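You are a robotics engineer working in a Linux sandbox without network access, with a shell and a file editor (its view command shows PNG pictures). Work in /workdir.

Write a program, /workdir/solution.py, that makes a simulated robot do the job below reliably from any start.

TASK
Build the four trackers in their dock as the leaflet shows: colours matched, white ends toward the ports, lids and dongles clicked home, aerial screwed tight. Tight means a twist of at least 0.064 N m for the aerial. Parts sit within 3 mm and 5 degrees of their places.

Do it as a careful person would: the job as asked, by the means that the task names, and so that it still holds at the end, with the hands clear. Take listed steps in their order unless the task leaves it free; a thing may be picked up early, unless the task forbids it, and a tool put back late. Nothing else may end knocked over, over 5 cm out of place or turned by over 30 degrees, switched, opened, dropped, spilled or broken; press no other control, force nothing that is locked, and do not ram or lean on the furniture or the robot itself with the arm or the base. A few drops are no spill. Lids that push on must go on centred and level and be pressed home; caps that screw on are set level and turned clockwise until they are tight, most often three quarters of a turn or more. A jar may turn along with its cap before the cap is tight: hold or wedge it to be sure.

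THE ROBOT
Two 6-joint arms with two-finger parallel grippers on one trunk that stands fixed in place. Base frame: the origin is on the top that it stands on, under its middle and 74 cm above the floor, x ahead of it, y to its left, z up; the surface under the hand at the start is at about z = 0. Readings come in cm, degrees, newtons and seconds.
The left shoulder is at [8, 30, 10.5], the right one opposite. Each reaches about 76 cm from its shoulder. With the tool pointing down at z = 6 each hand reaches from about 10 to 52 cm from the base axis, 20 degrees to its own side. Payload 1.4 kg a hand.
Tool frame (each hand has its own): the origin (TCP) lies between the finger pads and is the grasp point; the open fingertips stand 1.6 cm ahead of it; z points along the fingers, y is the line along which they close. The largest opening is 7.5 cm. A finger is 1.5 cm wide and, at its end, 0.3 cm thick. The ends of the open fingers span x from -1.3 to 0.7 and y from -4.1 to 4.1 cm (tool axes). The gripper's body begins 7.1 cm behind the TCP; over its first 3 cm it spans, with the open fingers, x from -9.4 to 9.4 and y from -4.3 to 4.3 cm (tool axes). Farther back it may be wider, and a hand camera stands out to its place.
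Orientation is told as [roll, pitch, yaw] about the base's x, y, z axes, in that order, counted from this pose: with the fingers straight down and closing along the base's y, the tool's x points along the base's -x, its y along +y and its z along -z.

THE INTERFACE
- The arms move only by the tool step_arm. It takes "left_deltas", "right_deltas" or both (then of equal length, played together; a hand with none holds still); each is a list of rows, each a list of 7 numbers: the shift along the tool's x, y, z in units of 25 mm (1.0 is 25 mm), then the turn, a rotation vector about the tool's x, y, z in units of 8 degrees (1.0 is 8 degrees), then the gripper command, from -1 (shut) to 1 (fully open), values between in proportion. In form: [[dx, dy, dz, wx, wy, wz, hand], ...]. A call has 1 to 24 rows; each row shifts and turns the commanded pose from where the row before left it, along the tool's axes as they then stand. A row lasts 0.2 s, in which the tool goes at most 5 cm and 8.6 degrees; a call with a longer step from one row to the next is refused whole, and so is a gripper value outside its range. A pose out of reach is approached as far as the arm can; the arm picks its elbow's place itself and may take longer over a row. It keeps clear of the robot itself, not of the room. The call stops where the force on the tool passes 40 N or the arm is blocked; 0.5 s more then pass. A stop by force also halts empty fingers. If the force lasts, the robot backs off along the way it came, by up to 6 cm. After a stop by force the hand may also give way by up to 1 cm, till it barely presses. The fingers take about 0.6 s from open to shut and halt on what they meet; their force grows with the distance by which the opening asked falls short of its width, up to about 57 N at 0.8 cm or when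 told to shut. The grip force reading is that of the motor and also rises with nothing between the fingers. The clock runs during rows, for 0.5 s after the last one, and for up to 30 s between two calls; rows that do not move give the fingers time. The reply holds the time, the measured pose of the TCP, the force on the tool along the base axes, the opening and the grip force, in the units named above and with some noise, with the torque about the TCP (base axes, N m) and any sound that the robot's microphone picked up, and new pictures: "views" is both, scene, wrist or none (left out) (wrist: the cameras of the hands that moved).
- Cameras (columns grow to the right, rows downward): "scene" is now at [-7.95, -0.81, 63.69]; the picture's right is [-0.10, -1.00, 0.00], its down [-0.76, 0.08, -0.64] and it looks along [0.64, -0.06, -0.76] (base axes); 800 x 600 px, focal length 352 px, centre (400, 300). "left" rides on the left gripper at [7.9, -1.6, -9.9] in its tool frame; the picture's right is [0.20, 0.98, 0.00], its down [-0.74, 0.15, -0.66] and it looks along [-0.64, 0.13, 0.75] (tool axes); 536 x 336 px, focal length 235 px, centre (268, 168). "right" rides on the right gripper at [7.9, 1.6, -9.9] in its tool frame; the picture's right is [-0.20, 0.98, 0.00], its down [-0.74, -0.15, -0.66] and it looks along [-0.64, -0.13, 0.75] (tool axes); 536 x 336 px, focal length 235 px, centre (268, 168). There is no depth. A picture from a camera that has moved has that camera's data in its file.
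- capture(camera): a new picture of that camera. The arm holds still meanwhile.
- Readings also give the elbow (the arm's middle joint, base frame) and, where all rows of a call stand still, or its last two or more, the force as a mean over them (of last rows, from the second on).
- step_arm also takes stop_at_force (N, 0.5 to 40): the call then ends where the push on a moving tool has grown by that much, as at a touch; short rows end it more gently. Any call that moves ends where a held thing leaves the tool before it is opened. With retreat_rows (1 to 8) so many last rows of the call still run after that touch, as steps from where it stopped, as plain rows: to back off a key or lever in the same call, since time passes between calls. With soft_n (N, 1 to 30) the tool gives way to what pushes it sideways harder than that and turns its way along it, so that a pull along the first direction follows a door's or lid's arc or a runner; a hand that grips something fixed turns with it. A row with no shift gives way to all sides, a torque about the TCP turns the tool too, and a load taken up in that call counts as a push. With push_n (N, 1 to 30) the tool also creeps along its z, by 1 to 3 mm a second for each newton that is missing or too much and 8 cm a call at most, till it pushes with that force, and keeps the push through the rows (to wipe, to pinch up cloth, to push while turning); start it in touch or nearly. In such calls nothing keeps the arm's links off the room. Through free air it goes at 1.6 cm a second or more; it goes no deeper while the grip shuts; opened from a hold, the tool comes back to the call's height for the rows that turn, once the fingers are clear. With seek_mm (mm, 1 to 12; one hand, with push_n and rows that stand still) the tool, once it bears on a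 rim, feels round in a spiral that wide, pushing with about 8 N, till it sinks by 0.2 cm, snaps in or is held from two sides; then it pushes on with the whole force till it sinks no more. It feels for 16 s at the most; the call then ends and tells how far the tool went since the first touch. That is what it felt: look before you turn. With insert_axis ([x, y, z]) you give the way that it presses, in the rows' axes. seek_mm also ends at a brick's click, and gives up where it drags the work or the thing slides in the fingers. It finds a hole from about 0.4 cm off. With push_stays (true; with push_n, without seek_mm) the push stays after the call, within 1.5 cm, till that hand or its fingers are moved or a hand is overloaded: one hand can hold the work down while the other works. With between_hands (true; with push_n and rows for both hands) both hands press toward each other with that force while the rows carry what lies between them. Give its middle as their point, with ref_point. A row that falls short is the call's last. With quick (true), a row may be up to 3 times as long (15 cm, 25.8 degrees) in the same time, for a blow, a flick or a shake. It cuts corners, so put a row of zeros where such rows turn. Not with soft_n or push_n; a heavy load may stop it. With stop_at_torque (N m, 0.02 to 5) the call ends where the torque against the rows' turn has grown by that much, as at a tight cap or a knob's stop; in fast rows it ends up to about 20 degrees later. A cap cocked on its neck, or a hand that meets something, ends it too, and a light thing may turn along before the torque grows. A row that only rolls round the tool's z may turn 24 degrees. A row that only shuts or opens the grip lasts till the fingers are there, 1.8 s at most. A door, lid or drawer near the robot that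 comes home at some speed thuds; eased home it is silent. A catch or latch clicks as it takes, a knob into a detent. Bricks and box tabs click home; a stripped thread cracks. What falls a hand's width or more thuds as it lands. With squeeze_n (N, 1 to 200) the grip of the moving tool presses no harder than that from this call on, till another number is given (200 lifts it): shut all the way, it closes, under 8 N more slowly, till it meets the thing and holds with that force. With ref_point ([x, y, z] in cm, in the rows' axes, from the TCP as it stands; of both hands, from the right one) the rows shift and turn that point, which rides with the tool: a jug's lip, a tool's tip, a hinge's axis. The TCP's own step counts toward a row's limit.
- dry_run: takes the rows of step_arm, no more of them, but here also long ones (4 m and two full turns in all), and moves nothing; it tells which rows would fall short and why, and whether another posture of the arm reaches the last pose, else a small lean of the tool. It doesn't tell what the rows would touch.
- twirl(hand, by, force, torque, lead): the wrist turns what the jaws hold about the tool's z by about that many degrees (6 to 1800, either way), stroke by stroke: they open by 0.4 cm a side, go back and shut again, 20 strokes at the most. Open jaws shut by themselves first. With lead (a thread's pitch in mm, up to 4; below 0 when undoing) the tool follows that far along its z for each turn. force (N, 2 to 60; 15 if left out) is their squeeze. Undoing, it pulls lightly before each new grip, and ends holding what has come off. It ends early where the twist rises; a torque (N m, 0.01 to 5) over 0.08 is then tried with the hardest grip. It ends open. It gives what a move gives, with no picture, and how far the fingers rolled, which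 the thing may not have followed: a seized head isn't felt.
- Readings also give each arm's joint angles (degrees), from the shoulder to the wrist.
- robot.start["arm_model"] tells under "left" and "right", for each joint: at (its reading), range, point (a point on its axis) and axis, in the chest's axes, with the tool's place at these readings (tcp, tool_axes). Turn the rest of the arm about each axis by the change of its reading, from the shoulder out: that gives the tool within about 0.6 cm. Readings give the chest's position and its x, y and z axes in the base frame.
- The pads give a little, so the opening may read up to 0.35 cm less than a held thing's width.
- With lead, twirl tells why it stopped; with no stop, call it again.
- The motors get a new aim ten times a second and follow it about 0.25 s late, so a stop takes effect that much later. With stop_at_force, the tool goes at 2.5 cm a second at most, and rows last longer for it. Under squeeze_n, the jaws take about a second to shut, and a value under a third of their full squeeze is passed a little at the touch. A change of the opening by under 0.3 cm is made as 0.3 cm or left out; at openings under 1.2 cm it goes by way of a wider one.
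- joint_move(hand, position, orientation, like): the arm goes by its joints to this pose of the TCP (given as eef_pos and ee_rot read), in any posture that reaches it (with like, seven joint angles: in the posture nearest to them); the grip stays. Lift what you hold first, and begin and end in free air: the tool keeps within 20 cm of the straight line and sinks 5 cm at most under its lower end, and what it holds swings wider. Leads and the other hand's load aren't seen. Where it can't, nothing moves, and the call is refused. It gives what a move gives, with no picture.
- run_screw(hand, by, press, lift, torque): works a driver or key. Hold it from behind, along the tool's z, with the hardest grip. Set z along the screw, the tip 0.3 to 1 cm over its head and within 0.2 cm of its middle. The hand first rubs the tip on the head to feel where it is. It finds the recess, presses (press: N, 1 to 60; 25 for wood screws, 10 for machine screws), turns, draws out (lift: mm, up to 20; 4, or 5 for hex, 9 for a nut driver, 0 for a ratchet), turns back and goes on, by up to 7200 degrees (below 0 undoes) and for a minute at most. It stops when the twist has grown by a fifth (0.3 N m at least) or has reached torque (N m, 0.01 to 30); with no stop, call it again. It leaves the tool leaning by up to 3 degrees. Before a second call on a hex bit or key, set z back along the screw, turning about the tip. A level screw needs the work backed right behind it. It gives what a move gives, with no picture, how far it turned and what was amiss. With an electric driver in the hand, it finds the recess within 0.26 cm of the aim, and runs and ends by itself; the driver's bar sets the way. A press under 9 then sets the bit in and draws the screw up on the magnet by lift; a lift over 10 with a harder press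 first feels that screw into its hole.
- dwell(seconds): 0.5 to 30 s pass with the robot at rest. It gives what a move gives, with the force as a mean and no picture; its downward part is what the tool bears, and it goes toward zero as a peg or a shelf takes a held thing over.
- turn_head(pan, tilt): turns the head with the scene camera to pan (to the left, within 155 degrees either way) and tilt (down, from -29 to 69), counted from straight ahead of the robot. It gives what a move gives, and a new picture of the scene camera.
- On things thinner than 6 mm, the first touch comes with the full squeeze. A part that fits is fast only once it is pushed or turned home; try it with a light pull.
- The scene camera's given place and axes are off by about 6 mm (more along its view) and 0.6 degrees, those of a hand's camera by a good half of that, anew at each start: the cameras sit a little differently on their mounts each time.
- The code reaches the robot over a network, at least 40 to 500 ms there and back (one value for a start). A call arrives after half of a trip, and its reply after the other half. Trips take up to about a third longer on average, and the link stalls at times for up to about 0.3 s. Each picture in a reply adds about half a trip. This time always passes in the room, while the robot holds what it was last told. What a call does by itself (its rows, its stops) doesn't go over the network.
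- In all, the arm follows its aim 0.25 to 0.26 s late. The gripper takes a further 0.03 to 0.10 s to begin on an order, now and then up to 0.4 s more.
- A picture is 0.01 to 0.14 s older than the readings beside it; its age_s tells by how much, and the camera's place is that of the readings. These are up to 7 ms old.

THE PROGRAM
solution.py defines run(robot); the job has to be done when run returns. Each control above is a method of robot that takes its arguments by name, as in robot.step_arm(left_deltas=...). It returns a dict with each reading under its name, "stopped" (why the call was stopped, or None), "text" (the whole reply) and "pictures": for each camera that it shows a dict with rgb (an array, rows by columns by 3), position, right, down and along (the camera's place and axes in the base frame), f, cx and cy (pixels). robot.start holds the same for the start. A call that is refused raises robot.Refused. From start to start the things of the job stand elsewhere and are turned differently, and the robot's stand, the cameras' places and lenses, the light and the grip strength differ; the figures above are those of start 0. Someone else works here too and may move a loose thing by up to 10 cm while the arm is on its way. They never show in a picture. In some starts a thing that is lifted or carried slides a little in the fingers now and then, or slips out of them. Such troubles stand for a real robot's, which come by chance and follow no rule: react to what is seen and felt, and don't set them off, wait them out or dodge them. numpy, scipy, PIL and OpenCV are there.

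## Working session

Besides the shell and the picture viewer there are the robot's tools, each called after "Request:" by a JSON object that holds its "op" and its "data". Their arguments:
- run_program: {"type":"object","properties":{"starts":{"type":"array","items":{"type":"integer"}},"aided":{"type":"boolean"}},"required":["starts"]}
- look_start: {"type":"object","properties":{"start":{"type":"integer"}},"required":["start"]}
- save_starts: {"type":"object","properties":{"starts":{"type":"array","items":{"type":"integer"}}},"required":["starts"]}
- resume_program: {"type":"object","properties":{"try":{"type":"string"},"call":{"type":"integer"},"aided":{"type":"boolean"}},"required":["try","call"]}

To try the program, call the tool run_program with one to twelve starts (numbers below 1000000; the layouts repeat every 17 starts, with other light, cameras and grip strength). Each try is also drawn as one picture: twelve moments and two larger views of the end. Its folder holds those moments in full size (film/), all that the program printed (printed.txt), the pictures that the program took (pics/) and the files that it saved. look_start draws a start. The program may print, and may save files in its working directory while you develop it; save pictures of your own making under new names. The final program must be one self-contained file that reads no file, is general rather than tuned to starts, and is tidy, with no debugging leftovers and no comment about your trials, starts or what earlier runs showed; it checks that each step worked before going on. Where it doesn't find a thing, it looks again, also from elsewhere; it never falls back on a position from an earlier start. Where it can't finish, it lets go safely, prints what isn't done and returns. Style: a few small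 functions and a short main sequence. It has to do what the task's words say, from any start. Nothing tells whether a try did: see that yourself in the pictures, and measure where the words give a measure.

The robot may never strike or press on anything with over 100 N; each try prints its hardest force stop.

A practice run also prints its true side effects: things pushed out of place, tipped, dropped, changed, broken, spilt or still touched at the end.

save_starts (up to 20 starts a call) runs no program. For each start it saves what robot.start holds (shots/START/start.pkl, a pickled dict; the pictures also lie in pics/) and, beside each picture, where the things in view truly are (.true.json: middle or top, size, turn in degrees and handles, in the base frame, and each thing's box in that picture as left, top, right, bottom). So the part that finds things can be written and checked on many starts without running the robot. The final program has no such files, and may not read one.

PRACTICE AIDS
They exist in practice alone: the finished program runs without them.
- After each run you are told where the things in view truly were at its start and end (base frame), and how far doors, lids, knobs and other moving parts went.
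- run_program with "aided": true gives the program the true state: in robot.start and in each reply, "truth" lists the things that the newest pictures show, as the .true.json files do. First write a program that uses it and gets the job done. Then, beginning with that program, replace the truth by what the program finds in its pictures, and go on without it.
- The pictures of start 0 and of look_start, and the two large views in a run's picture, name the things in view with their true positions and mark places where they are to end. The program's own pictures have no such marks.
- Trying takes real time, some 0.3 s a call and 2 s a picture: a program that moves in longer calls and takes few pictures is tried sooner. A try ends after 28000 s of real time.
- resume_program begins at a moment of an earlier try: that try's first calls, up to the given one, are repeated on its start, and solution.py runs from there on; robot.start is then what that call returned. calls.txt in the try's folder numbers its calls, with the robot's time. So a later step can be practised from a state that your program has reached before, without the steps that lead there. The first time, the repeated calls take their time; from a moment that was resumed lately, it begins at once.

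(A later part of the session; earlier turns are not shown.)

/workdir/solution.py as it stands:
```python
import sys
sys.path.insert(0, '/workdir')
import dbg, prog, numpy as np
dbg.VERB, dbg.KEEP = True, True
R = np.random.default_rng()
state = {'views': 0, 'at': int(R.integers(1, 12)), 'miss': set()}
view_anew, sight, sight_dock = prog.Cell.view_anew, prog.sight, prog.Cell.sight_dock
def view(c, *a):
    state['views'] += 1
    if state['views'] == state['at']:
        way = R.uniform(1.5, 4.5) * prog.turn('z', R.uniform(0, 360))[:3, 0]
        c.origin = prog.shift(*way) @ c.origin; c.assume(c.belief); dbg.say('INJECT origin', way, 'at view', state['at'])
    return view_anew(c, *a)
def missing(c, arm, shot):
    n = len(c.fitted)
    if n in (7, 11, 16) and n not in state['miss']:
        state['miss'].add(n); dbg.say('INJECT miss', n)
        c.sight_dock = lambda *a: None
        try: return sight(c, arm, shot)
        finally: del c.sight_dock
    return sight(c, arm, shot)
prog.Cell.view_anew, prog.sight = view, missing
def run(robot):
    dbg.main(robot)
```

```bash
cd /workdir && cat src/6_plan.py src/7_work.py
```

```text
# ---------------------------------------------------------------- Choosing an arm, a grasp and a way

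Grasp = namedtuple('Grasp', 'T width yaw tilt')  # T: the tool's pose in the thing's frame
# `goal` is a pose in the dock's frame or, with `aside`, one on the table; `final` is what the grasp has become by then.
# A grasp of no width drags the thing to its goal.
Move = namedtuple('Move', 'cost arm thing grasp final goal aside', defaults=[False])
TILTS = (0, -8, 8, -16, 16, -24, 24, -31, 31, -38, 38)
SLANTS = [-40, -14, -.4, 0], [40, 14, .4, .3]  # the bounds of skew, lean, slide and lift
NEVER, MIDDLE = 1e3, np.array([28, 0, 0])


def grasp_of(thing, yaw, tilt):
    """The fingers close along the thing's y at yaw 0; with a tilt above 0 the hand leans away from its camera."""
    half = thing.model.half
    height = SEATS[thing.kind].grip - half[2] + .55 * abs(np.sin(np.radians(tilt))) * (thing.kind != 'dongle')
    T = shift(z=height) @ turn('z', yaw) @ DOWN @ turn('y', tilt) @ inv(TIP)
    return Grasp(T, 2 * half[int(yaw % 180 == 0)], yaw, tilt)


def upright_grasps(thing, tilts=TILTS):
    return [grasp_of(thing, yaw, tilt) for yaw in range(0, 360, 45 if thing.kind == 'aerial' else 90) for tilt in tilts]


def lying_grasps(thing):
    """Grasps of a lying dongle by its rear, from which its plug can be swung down."""
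    grasps = [grasp_of(thing, yaw, s * tilt) for yaw in range(0, 360, 90) for s in (1, -1) for tilt in (57, 66, 78, 90)]
    deeper = shift(*[0, 0, .3] - .15 * thing.T[2, :3])
    return [grasp._replace(T=deeper @ grasp.T) for grasp in grasps if (thing.T @ grasp.T)[2, 2] < -.75]


def side_grasps(thing, tilts):
    """Grasps by the middle of a thing, or by the aerial's sleeve, whichever face it lies on."""
    foot, grasps = shift(z=-1.5 * (thing.kind == 'aerial')) @ inv(thing.levelled()), []
    half = abs(foot[:3, :3].T) @ thing.model.half
    for yaw, tilt in product(range(0, 360, 90), tilts):
        height = max(.35 + .55 * abs(np.sin(np.radians(tilt))), half[2] - .2, 2 * half[2] - 1.1)
        tips = foot @ shift(z=height) @ turn('z', yaw)
        grasps.append(Grasp(tips @ DOWN @ turn('y', tilt) @ inv(TIP), 2 * half[int(yaw % 180 == 0)], yaw, tilt))
    return [grasp for grasp in grasps if grasp.width < 6.4]


def toward_ends(thing, grasp):
    """A grasp moved to either end of a thing."""
    along = np.cross(thing.T[2, :3], grasp.T[:3, 1])
    reach = max(0, abs(along) @ thing.model.half - (1.3 if thing.kind == 'dongle' else .8)) * (thing.kind != 'aerial')
    return [grasp._replace(T=shift(*s * reach * along) @ grasp.T) for s in (1, -1)]


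def slanted(thing, grasp, skew, lean, slide, lift):
    """A grasp turned about the vertical, leant the way that it closes, and shifted; the fingers square the thing."""
    tool, (a, b) = thing.T @ grasp.T, np.radians([abs(skew), abs(lean)])
    tips = shift(*apply(tool, TIP[:3, 3])) @ turn('z', np.degrees(np.arctan2(-tool[0, 1], tool[1, 1])))
    across = 2 * abs(inv(thing.T) @ tips @ turn('z', skew))[:3, 1] @ thing.model.half
    width = min(across, (grasp.width + (2.3 + 2 * abs(slide)) * np.sin(a)) / np.cos(a)) + np.sin(b)
    slant = tips @ turn('z', skew) @ shift(slide, 0, lift + np.sin(b) * width / 2) @ turn('x', lean) @ inv(tips)
    return grasp._replace(T=inv(thing.T) @ slant @ tool, width=width)


def effort(arm, tool, blocks, opening, high):
    """What it costs to come down to a tool pose from a height: more with tilt, near limits and near obstacles."""
    postures = [arm.over(tool, z) for z in (0, .7, high / 2, high)]
    room = min(map(slack, postures))
    if room < 2.5:
        return 2 * NEVER - room
    if (gap := arm.clearance(postures[0], blocks, opening)) < -.05:
        return NEVER - 200 * gap
    gap = min(arm.clearance(q, blocks, opening) for q in postures[1:])
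    own = min(arm.self_clearance(q, opening) for q in postures)
    stretched = max(0, 22 + BEND - postures[0][2]) / 2.5
    tight = stretched + max(0, 14 - room) ** 2 / 30 + 12 * max(0, .6 - gap) + 10 * max(0, 1.3 - own) ** 2
    return NEVER * (gap < .1 or own < -.7) + (np.arccos(-tool[2, 2].clip(-1, 1)) / .25) ** 2 + tight


def berth(thing):
    """How much wider than a thing the fingers open to take it, and from how far above they come."""
    return (3.2, 7.5) if thing.kind == 'aerial' else (1.2, 5)


def pick_effort(arm, thing, grasp, blocks, wider=0.):
    spare, high = berth(thing)
    sunk = max(0, abs(thing.T[2, :3]) @ thing.model.half - thing.T[2, 3])  # then the table seems as much too low
    tool = shift(z=sunk) @ thing.T @ grasp.T
    blind = arm.blind(shift(z=1.6) @ tool, apply(tool, TIP[:3, 3]) + [0, 0, .5], blocks)
    cost = effort(arm, tool, blocks, grasp.width + spare + wider, high) + 6 * blind
    grips_neighbour = cost < NEVER and arm.clearance(arm.solve(tool), blocks, grasp.width) < 0
    return cost + NEVER * grips_neighbour


def endings(cell, thing, place):
    """The moves that would bring a thing to a place in the dock, if it could be picked up so."""
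    seat, moves = SEATS[thing.kind], []
    for arm in cell.arms:
        blocks = cell.obstacles(arm, but=thing)
        for grasp in upright_grasps(thing):
            tool = shift(z=seat.rest) @ cell.dock @ place @ grasp.T
            cost = effort(arm, tool, blocks, grasp.width + seat.spare, seat.rim - seat.rest + 2.5) + cell.whim()
            cost += 3 * (thing.kind == 'dongle' and arm.blind(shift(z=1) @ tool, apply(tool, TIP[:3, 3]), blocks))
            pressed = arm.solve(tool, [0, 0, -max(seat.push, 4)], apply(tool, TIP[:3, 3]))
            if cost < NEVER and slack(pressed) > 0 and (own := arm.self_clearance(pressed, grasp.width)) > .4:
                cost += 2 * max(0, 2 - own) ** 2
                for angle in seat.turns:
                    final = grasp_of(thing, grasp.yaw + angle, grasp.tilt)
                    moves.append(Move(cost, arm, thing, final, final, place @ turn('z', -angle)))
    moves.sort(key=lambda move: move.cost)
    if thing.kind == 'dongle' and thing.T[2, 2] < .7:
        return [move._replace(grasp=grasp, cost=move.cost + (abs(grasp.tilt) - 57) / 5) for move in moves
                for grasp in lying_grasps(thing) if grasp.yaw == move.final.yaw % 360]
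    return moves


def tilt_of(held):
    """The tilt of the grasp in which a part has this pose in the tool's frame."""
    return np.degrees(np.arctan2(held[0, 2], -held[2, 2]))


def swing(wall, held, end, lean, thickness):
    """Tool poses that swing a dongle down against a wall: its lean goes to 0, and its tilt in the fingers to `end`."""
    start, poses = tilt_of(held), []
    way, (sideways, _, length) = np.sign(start - end), apply(turn('y', start) @ inv(PAD) @ held, [0, 0, -2.2])
    for k in np.linspace(0, 1, 6):
        sin, cos = np.sin(np.radians(lean * (1 - k))), np.cos(np.radians(lean * (1 - k)))
        out = max(length * sin + .21 * cos, (length - 1.1) * sin + thickness * cos) - (way * sideways + .15 * k) * cos
        tilt = start + k * (end - start) - way * lean * (1 - k)
        poses.append(wall @ shift(0, out, .7 + length * cos) @ turn('z', -90 * way) @ DOWN @ turn('y', tilt) @ inv(PAD))
    return poses


def wall_of(dock, angle):
    """The foot of the middle of one of the dock's sides; y points out."""
    return dock @ turn('z', angle) @ shift(0, DOCK.half[int(angle % 180 == 0)], -DOCK_TOP)


def plan_swing(cell, move, held):
    """The best place along the dock's sides to stand a held dongle up: the wall's pose and the tool's."""
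    walls = [wall_of(cell.dock, angle) @ shift(x) for angle in range(0, 360, 90)
             for x in (np.arange(-12, 13, 3) if angle % 180 == 0 else (-4, 0, 4))]
    blocks, thickness, options = cell.obstacles(move.arm, but=move.thing), 1.48 - move.grasp.width / 2, []
    leans = np.minimum([60, 45, 72], abs(tilt_of(held) - move.final.tilt) + np.array([0, -12, 12]))
    for wall, lean in product(walls, leans):
        poses = swing(wall, held, move.final.tilt, max(lean, 5), thickness)
        room = min(slack(move.arm.solve(T)) for T in (poses[0], poses[-1]))
        if room > 4 and distances(apply(wall, [[0, 1.8, 1], [0, 3.6, 1]]), blocks).min() > 1.6:
            cost = max(0, 20 - room) + max(0, lean - 60) + 60 * (1 + poses[0][2, 2]) + cell.whim()
            options.append((cost, wall, poses))
    for _, wall, poses in sorted(options, key=lambda option: option[0]):
        gauging = wall @ shift(0, 2, -1) @ inv(wall) @ poses[-1]
        ends = shift(*1.5 * wall[:3, 1]) @ poses[0], poses[0], poses[3], poses[-1], gauging
        if all(effort(move.arm, T, blocks, move.grasp.width + .8, 3.5) < 12 for T in ends):
            if not move.arm.blind(ends[-1], apply(ends[-1], TIP[:3, 3]), blocks):
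                return wall, poses


def cheapest(cell, thing, ends, but):
    """The best of these endings for which a thing can be picked up where it is."""
    blocks, picks, moves = {arm: cell.obstacles(arm, but) for arm in cell.arms}, {}, []
    for move in ends:
        if move.cost < min((m.cost + 4 for m in moves), default=NEVER):
            key = move.arm, move.grasp.yaw % 360, move.grasp.tilt
            if key not in picks:
                picks[key] = pick_effort(move.arm, thing, move.grasp, blocks[move.arm])
            moves.append(move._replace(cost=move.cost + picks[key]))
    for move in sorted(moves, key=lambda move: move.cost)[:12]:
        if move.cost < NEVER and (move.grasp.tilt == move.final.tilt or plan_swing(cell, move, inv(move.grasp.T))):
            return move


def free_spots(cell, thing):
    """Places and headings in the middle of the table where a thing could be set down, the likelier ones first."""
    spots = grid(np.arange(12, 50, 2.5), np.arange(-36, 37, 3), [1])
    room = distances(spots, cell.obstacles(cell.arms[0], but=thing)).min(0) - norm(sorted(thing.model.half)[1:])
    spots = spots[(room > 1) & (apply(inv(cell.leaflet), spots)[:, 1] < -5)]
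    options = [(norm(spot - MIDDLE) + rng.uniform(0, 25), *spot[:2], yaw)
               for spot in spots for yaw in range(0, 360, 30)]
    return [shift(x, y) @ turn('z', yaw) for _, x, y, yaw in sorted(options)]


def square_grasps(thing):
    return (upright_grasps if thing.T[2, 2] > .7 else side_grasps)(thing, (*TILTS, -45, -52))


def lifts(cell, thing):
    """Picks that only lift a thing to put it down elsewhere. If no square grasp is easy, the best are slanted."""
    blocks = {arm: cell.obstacles(arm, but=thing) for arm in cell.arms}

    def pick(arm, square, slant, extra):
        grasp = slanted(thing, square, *slant)
        cost = extra + abs(slant) @ [.25, .7, 3, 8] + NEVER * (grasp.width > 6.4)
        cost += pick_effort(arm, thing, grasp, blocks[arm])
        return Move(cost + cell.whim(), arm, thing, grasp, square, thing.levelled(), aside=True), slant, extra

    tried = [pick(arm, square, np.zeros(4), 0) for arm, square in product(cell.arms, square_grasps(thing))]
    if min(move.cost for move, *_ in tried) > 8:
        tried += [pick(move.arm, end, slant, 5) for move, slant, _ in tried for end in toward_ends(thing, move.final)]
    for good_enough in range(8, 24, 2):
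        if min(move.cost for move, *_ in tried) > good_enough:
            tried += [pick(move.arm, move.final, np.clip(rng.normal(slant, [15, 5, .3, .1]), *SLANTS), extra)
                      for move, slant, extra in sorted(tried, key=lambda entry: entry[0].cost)[:60] for _ in range(5)]
    return [move for move, *_ in tried if move.cost < NEVER]


def flips(cell, thing, but):
    """Picks that turn a thing a quarter nearer upright: the hand leans one way to take it, the other to put it down."""
    blocks, level, moves = {arm: cell.obstacles(arm, but) for arm in cell.arms}, thing.levelled(), []
    for arm, grasp in product(cell.arms, side_grasps(thing, (40, 45, 50))):
        rest = Thing(thing.name, turn('y', -90 * np.sign(grasp.tilt)) @ turn('z', -grasp.yaw) @ level).levelled()
        lowest = min(apply(rest @ grasp.T, arm.spread(grasp.width + berth(thing)[0]))[:, 2] - arm.balls[:, 3])
        if rest[2, 2] > level[2, 2] + .5 and abs(rest[2, 1]) < .5 and lowest > -.04:
            cost = pick_effort(arm, thing, grasp, blocks[arm]) + cell.whim()
            moves += [Move(cost, arm, thing, grasp, grasp, rest, aside=True)] * bool(cost < NEVER)
    return moves


def set_aside(cell, thing, picks, onward, good_enough):
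    """Joins one of these picks with a place on the table, from where `onward` gives the cost of going on."""
    blocks, moves = {arm: cell.obstacles(arm, but=thing) for arm in cell.arms}, []
    picks = sorted(picks, key=lambda pick: pick.cost)[:8]
    for spot in free_spots(cell, thing)[:300 if picks else 0]:
        costs = [pick.cost + pick_effort(pick.arm, Thing(thing.name, spot @ pick.goal), pick.final, blocks[pick.arm])
                 for pick in picks]
        cost, i = min(costs), np.argmin(costs)
        if cost < NEVER and (cost := cost + onward(Thing(thing.name, spot @ picks[i].goal))) < NEVER:
            moves.append(picks[i]._replace(cost=cost, goal=spot @ picks[i].goal))
            if len(moves) == 12 or cost < picks[0].cost + good_enough:
                break
    return min(moves, key=lambda move: move.cost, default=None)


def rescue(cell, thing):
    """A move that lays a fallen thing on the table, turned further toward upright where that can be done."""
    onward = lambda there: min((move.cost for move in flips(cell, there, thing)), default=NEVER) if there.upset() else 0
    return (set_aside(cell, thing, flips(cell, thing, thing) if thing.upset() else [], onward, 15)
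            or set_aside(cell, thing, lifts(cell, thing), onward, 15))


def presses(arm, top):
    """Tool poses, leaning at random toward the arm's base, that set the shut fingers on a point."""
    outward = np.degrees(np.arctan2(top[1] - 30 * arm.side, top[0] - 6))
    for yaw, lean, roll in rng.uniform([-60, 0, -115], [60, 58, 115], (300, 3)):
        R = turn('z', outward + yaw) @ DOWN @ turn('y', -lean) @ turn('z', roll)
        tips = apply(R, grid((-.6, .68), (-.3, .3), [1.5]))
        yield shift(*top - np.average(tips, 0, np.exp(-10 * tips[:, 2]))) @ R


def plan_drag(cell, thing):
    """A move that draws a thing which is hard to take to where that is easier, or at least toward the middle."""
    blocks, half = {arm: cell.obstacles(arm, but=thing) for arm in cell.arms}, thing.model.half
    top = apply(thing.T, [0, 0, .55 * (thing.kind == 'dongle')]) + [0, 0, abs(thing.T[2, :3]) @ half]
    core = apply(thing.T, grid(*[(-1, 0, 1)] * 3) * (half - .35))
    grasps = list(product(cell.arms, square_grasps(thing)))
    hardship = lambda T: min(40, *(pick_effort(arm, Thing(thing.name, T), grasp, blocks[arm]) for arm, grasp in grasps))
    if top[2] > 2.6 or (here := hardship(thing.T)) < 12:
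        return None
    hands = [(effort(arm, tool, blocks[arm], 1.2, 5), arm, tool) for arm in cell.arms for tool in presses(arm, top)]
    hands, moves = sorted(hands, key=lambda hand: hand[0])[:10], []
< truncated lines 255-474 >
...m.command, 1), look=True)
    check_grip(arm)
    part, tool, guesses = arm.held, arm.tool(), []
    dock = cell.sight_dock(shot, [Thing(part.name, tool @ part.T)])
    dock = cell.dock if dock is None else dock
    sole = CORNERS[::2] * [*SEATS[part.kind].corner, part.model.half[2] - .07]
    for tilt in tilts:
        T = tool @ about(PAD[:3, 3], turn('y', tilt_of(part.T) - tilt)) @ part.T
        height, handicap = apply(inv(dock) @ T, sole)[:, 2].min(), .15 * ((tilt - likeliest) / 25) ** 2
        if level is None:
            guesses.append((T, doubt(.3, .04, .3, 1, 7, 1), tool @ PAD, handicap))
        elif abs(height - level) < .9:
            T = shift(z=level - height) @ T
            foot = shift(*apply(T, sole.mean(0))) @ turn('z', yaw_of(tool))
            guesses.append((T, doubt(.35, .04, .03, 1, 7, 1), foot, handicap + abs(height - level) / 8))
    return refit(cell, arm, shot, dock, guesses) > .45


def stand_up(cell, move):
    """Swings a dongle's plug down: it is held lightly and pushed against the side of the dock."""
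    arm, end = move.arm, move.final.tilt
    for _ in range(4):
        start, found = tilt_of(arm.held.T), plan_swing(cell, move, arm.held.T)
        if not found:
            break
        wall, poses = found
        out = wall[:3, 1]
        arm.travel(arm.over(shift(*1.5 * out) @ poses[0], 3.5))
        if not arm.land(shift(*.6 * out) @ poses[0]) and arm.tool()[2, 3] > poses[0][2, 3] + .8:
            raise Trouble('it does not get down beside the dock')
        arm.grip(0, squeeze_n=LIGHT)
        arm.play(*((arm.solve(T, -1.3 * out, apply(T, PAD[:3, 3])), 3) for T in poses), lenient=True)
        for _ in range(10):
            short = (arm.tool() @ PAD - poses[-1] @ PAD)[:3, 3] @ out
            if short < .12:
                break
            arm.play((arm.solve(shift(*-max(.8 * short, .25) * out) @ arm.tool(arm.command)), 2))
        arm.grip(0, squeeze_n=FIRM)
        arm.play((arm.solve(shift(*2 * out + [0, 0, .5]) @ poses[-1]), 4))
        touching = arm.touch_down()
        if not gauge(cell, arm, start + np.linspace(.3, 1.3, 10) * (end - start), end, -DOCK_TOP if touching else None):
            raise Trouble('it is not to be seen in the fingers')
        arm.rise(4)
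        tilt = tilt_of(arm.held.T)
        tool = shift(z=SEATS['dongle'].rest) @ cell.dock @ move.goal @ grasp_of(move.thing, move.final.yaw, tilt).T
        leeway = 16 if effort(arm, tool, cell.obstacles(arm), move.grasp.width, 3) < 9 else 7
        if touching and abs(tilt - end) < leeway:
            return
        if touching and abs(tilt - start) < 3:
            break
    raise Trouble('it does not stand up in the fingers')


# ---------------------------------------------------------------- Fitting a part into the dock

def cornered(part, foot, signs, offset, height, tilted):
    """The tool's pose for a held part, off its place and dipped toward one corner of its foot."""
    corner = np.array(SEATS[part.kind].corner)
    lean = tilted * signs * (corner != 0) * np.minimum(14, 5.4 / np.maximum(abs(corner), .1))
    dip = about([*signs * abs(corner), 0], turn('y', lean[0]) @ turn('x', -lean[1]))
    return foot @ shift(*offset * signs * np.sign(corner), height) @ dip @ shift(z=part.model.half[2]) @ inv(part.T)


def feel_in(cell, arm, place, lag, push, tried):
    """Dips one corner of the held part over the rim, works it into that corner and levels it. Gives its offset then.

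    The pushes go along x and y by turns: a slanting one would stick on the first wall that it meets.
    The corner is added to those `tried`; one across from these is preferred.
    """
    part, seat = arm.held, SEATS[arm.held.kind]
    foot, depth = place @ shift(z=seat.rest - part.model.half[2]), seat.rim - seat.rest
    blocks, width, options = cell.obstacles(arm), arm.read('width'), []
    pushes = [(push, 0, 4), (push, 0, 1), (0, 0, 2), (0, push, 4), (0, push, 1), (0, 0, 2)] * 2
    stages = [(-.25, depth - .2, 1, [0, 0, -2.5], 3),
              *((0, depth - .2, 1, [x, y, -2.5], rows) for x, y, rows in pushes),
              (0, depth - .2, 0, [.7, .7, -3], 5), (0, 0, 0, [0, 0, -4], 3)]
    for signs in grid((-1, 1), (-1, 1)):
        axes = foot[:3, :3] * [*signs * np.copysign(1, seat.corner), 1]
        legs = [(arm.solve(cornered(part, foot, signs, *where), axes @ force, foot[:3, 3]) + lag, rows)
                for *where, force, rows in stages]
        start = cornered(part, foot, signs, -.25, depth + .1, 1)
        room = min(arm.self_clearance(q, width) for q, _ in legs[:7])
        cost = effort(arm, shift(z=-.3) @ start, blocks, width, 1.7) + 20 * max(0, .9 - room)
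        cost += cell.whim() / 2 + sum((2 + signs @ before) ** 2 / 2 for before in tried)
        options.append((cost, signs, arm.descent(start, lag)[0] + legs))
    _, signs, legs = min(options, key=lambda option: option[0])
    tried.append(signs)
    arm.play(*legs, lenient=True)
    offset = (inv(place) @ arm.tool() @ part.T)[:3, 3]
    return norm(offset[:2]), offset[2]


def click_home(cell, arm, place):
    """Presses the held part down, a little harder each time, till it is heard to snap in."""
    tool = arm.tool()
    for force in SEATS[arm.held.kind].push + np.arange(0, 13, 4):
        if 'snap' not in cell.sounds:
            arm.play((arm.solve(tool, [0, 0, -force], place[:3, 3]), 5), lenient=True)
    arm.play((arm.solve(tool), 4))
    if apart(arm.tool(), tool)[0] > 1:  # near its own body, the robot may have cut the push short
        arm.anchor()
    return 'snap' in cell.sounds


def insert(cell, arm, goal, click):
    """Brings the held part to its goal in the dock and lets go of it there. Gives the picture from above it."""
    seat, push, tried, cell.sounds = SEATS[arm.held.kind], 3.5, [], ''
    dock = sight(cell, arm, arm.travel(arm.over(cell.dock @ goal @ inv(arm.held.T), seat.rim + 2.5), look=True))
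    for tries, along in enumerate((0, 0, .15, -.15, 0)):  # along the line of sight, a picture tells least
        lag = None
        for _ in range(2):
            q = arm.solve(shift(z=seat.rest) @ dock @ goal @ inv(arm.held.T))
            if slack(q) < 0 or arm.clearance(q, cell.obstacles(arm), arm.read('width')) < -.3:
                raise Trouble('it has turned in the fingers')
            shot, lag = arm.hover(shift(z=seat.rim + .7) @ dock @ goal @ inv(arm.held.T), lag)
            dock = sight(cell, arm, shot)
        aside = along * unit(arm.tool()[:3, 0] * [1, 1, 0]) + rng.normal(0, .015 * tries, 3) * [1, 1, 0]
        astray, height = feel_in(cell, arm, shift(*aside) @ dock @ goal, lag, push, tried)
        sunk = astray < (.3 if any(seat.corner) else .24) and height < (seat.rest + seat.rim) / 2 + .04 * tries * click
        if sunk and (not click or click_home(cell, arm, dock @ goal)):
            return release(arm, seat.spare, berth(arm.held)[1] - 1.5)
        if not sunk and arm.held.kind == 'dongle' and not hidden_in_hand(cell, arm):
            tilt, plug = tilt_of(arm.held.T), apply(inv(dock) @ arm.tool() @ arm.held.T, [0, 0, -2.2])
            if all(abs(plug[:2]) < DOCK.half[:2] - .4):
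                gauge(cell, arm, tilt + np.arange(-14, 15, 7), tilt, 0)
        cell.setbacks, push = cell.setbacks + 1, push + (.8 if astray < .35 else -.4)
        arm.play((arm.reading(), 2))
        dock = sight(cell, arm, arm.rise(seat.rim + 1.5, look=True))
    raise Trouble('it does not go in')


def seated(cell, shot, name, goal):
    """Tells if a picture shows a part sitting at its goal in the dock."""
    dock = cell.sight_dock(shot, [Thing(name, cell.dock @ goal)])
    thing = Thing(name, (cell.dock if dock is None else dock) @ goal)
    T, agreed, _ = fit_model(shot, thing.model, thing.T, doubt(.15, .15, .15, 2, 2, 2), cell.around(thing))
    distance, angle = apart(T, thing.T)
    return distance < .4 and angle < 5 if agreed > .5 else 'snap' in cell.sounds


def install(cell, name, place):
    """Fetches a part and fits it, by way of other places where one grasp cannot do it."""
    for _ in range(10):
        move = approach(cell, name, place)
        if not move.grasp.width:
            drag(cell, move)
            continue
        take(cell, move)
        if move.aside:
            set_down(cell, move.arm, move.goal)
            continue
        if move.grasp.tilt != move.final.tilt:
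            stand_up(cell, move)
        home = apart(move.goal, place)[0] < 1
        shot = insert(cell, move.arm, move.goal, click=home and SEATS[name[0]].push > 0)
        cell.focus = Thing(name, cell.dock @ move.goal)
        if not seated(cell, shot, name, move.goal):
            raise Trouble('it does not sit right')
        if home:
            cell.focus = None
            return cell.fitted.append(Thing(name, move.goal))
        cell.loose.append(cell.focus)
    raise Trouble('it does not get to its place')


def make_room(cell, jobs):
    """Slides the dock a little, once at the most, if the next place in it is too near the robot for a hand."""
    slide = not cell.slid and awkwardness(cell, jobs[:1]) > 6 and plan_slide(cell, jobs)
    if not slide:
        return
    (arm, T, way, length), force, aim, gone = slide, 4, 1, 0
    cell.park(but=arm)
    arm.travel(arm.over(T, 4), 0)
    arm.land(T)
    cell.slid = True
    while gone < length + .7 and force < 28:
        arm.play((arm.solve(shift(*aim * way) @ T, force * way, apply(T, TIP[:3, 3])), 3), lenient=True)
        gone = (arm.tool() @ TIP - T @ TIP)[:3, 3] @ way
        aim, force = (aim, force + 1) if gone < aim - .1 else (aim + .3, force)
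    cell.origin = shift(*max(0, gone - .9) * way) @ cell.origin
    cell.variance[:3, :3] += np.diag([.05, .05, 1])
    cell.assume(cell.belief)
    arm.play((arm.solve(shift(*(gone - 1) * way) @ T), 3))
    cell.sight_dock(arm.rise(6, look=True))
    cell.survey()


def twirl(cell):
    """Takes the aerial in a fresh, square grip and turns it on. Gives the robot's reply."""
    aerial, options = Thing(AERIAL, cell.dock @ place_of(*AERIAL)), []
    for arm in cell.arms:
        blocks = cell.obstacles(arm)
        costs = [pick_effort(arm, aerial, grasp_of(aerial, yaw, 0), blocks) for yaw in range(0, 360, 15)]
        options += [(np.roll(costs, -i + 5)[:11].sum() + 9 * costs[i] + cell.whim(), arm, 15 * i) for i in range(24)]
    _, arm, yaw = min(options, key=lambda option: option[0])
    grasp, (spare, high) = grasp_of(aerial, yaw, 0), berth(aerial)
    cell.park(but=arm)
    cell.sight_dock(arm.travel(arm.over(aerial.T @ grasp.T, high), grasp.width + spare, look=True))
    straddle(cell, arm, Thing(AERIAL, cell.dock @ place_of(*AERIAL)), grasp)
    reply = cell.call('twirl', hand=arm.name, by=600, force=20, torque=.13, lead=.7)
    arm.anchor()
    arm.grip(grasp.width + spare)
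    arm.rise(high)
    return reply


def tighten(cell):
    """Screws the aerial down till it stands twice the twist that is asked for in three grips running.

    One would not do: in a crooked grip the twist rises too.
    """
    firm = 0
    for _ in range(12):
        reply = twirl(cell)
        firm = 1 + firm * (reply['fingers rolled'] < 25) if 'rose to the torque' in str(reply['stopped']) else 0
        if firm == 3:
            cell.tight = True
            return
    raise Trouble('the aerial does not come tight')


# ---------------------------------------------------------------- The job

def recover(cell):
    """Frees the hands, puts down what they hold, and parks the arms."""
    for arm in cell.arms:
        if arm.held and arm.read('width') > .6:
            arm.rise(max(2.5, 12 - arm.tool()[2, 3]))
            set_down(cell, arm, parking_spot(cell, arm))
        elif abs(arm.command - PARK).max() > 4:
            if arm.held:
                cell.focus, arm.held = Thing(arm.held.name, arm.tool() @ arm.held.T), None
            release(arm, 1.2 * (arm.read('width') > .6), max(1, 12 - arm.tool()[2, 3]))
    cell.park()
    for arm in cell.arms:
        arm.anchor()


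def parking_spot(cell, arm):
    """A pose on the table for the held part; well away from the dock if that may have been moved."""
    thing, blocks = Thing(arm.held.name, arm.tool() @ arm.held.T), cell.obstacles(arm)
    risky = lambda T: not cell.calibrated and cell.off_dock(Thing(thing.name, T)) < 14
    for T in sorted((spot @ thing.levelled() for spot in free_spots(cell, thing)), key=risky):
        if effort(arm, T @ inv(arm.held.T), blocks, arm.read('width') + 1.4, 5) < 15:
            return T
    raise Trouble('there is no room to put it down')


def persist(cell, step, *arguments):
    """Does a step; after a mishap, looks for the part and at the table anew, and tries again."""
    cell.setbacks = 0
    for attempt in range(10):
        try:
            if attempt:
                recover(cell)
                if cell.focus:
                    cell.locate(cell.focus)
                    cell.focus = None
                cell.survey()
            return step(cell, *arguments)
        except Exception as trouble:
            if attempt == 9:
                raise
            print(f'Trying again: {trouble}.')
            cell.setbacks += 1


def get_ready(cell):
    """Parks the arms, and learns where the things and the hands truly are."""
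    for arm in cell.arms:
        arm.play((np.r_[arm.command[0], PARK[1], arm.command[2:]], 2), (PARK, 2))
    persist(cell, Cell.survey)
    persist(cell, Cell.take_stock)


def pending(cell):
    """The parts that are still to be fitted, in the leaflet's order."""
    jobs = [AERIAL, *product(('shell', 'battery', 'lid', 'dongle'), BAYS)]
    return [job for job in jobs if all(apart(thing.T, place_of(*job))[0] > .1 for thing in cell.fitted)]


def build(cell):
    """Fits what is pending. Within a step, the bays nearest to an arm's base come first, while there is most room."""
    room = lambda colour: norm(abs(apply(cell.dock, [BAYS.get(colour, 0), PORT_Y, 0])[:2] - [6, 0]) - [0, 30])
    todo = sorted(pending(cell), key=lambda job: (list(SEATS).index(job[0]), room(job[1])))
    jobs = [(job if job in STOCK else (job[0], None), place_of(*job)) for job in todo]
    for i, (name, place) in enumerate(jobs):
        persist(cell, make_room, jobs[i:])
        persist(cell, install, name, place)
        if name == AERIAL:
            persist(cell, tighten)


def run(robot):
    cell = Cell(robot)
    try:
        get_ready(cell)
        for _ in range(2):
            build(cell)
            persist(cell, Cell.audit)
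            if not pending(cell):
                break
    except Exception as trouble:
        print(f'Stopped, because {trouble}.')
        try:
            recover(cell)
        except Exception as trouble:
            print(f'The arms stay where they are, because {trouble}.')
    left = [f'{colour or "the"} {kind}' for kind, colour in pending(cell)]
    left += ['tightening the aerial'] * (not cell.tight)
    print('Not done: ' + ', '.join(left) if left else 'All four trackers are built.')
```

```bash
cd /workdir && cp prog.py solution.py && cat fn.sh && cat runs/086_start329/printed.txt | grep -n -i -E "trying|go in|feel|sunk|install" | head -60
```

```text
f () 
{ 
    awk -v a=$2 -v b=$3 '$1>=a && $1<=b' runs/$1/o.txt | grep -v "dock resid" | sed 's/  */ /g; s/np.float64//g; s/array//g' | cut -c1-${4:-210}
}
1:22 Trying again: the left hand cannot see the dock.
2:189 Trying again: it does not go in.
3:285 Trying again: it does not go in.
4:340 Trying again: it does not go in.
5:378 Trying again: the dock is not where it was.
6:490 Trying again: the dock is not where it was.
7:718 Trying again: the dock is not where it was.
```

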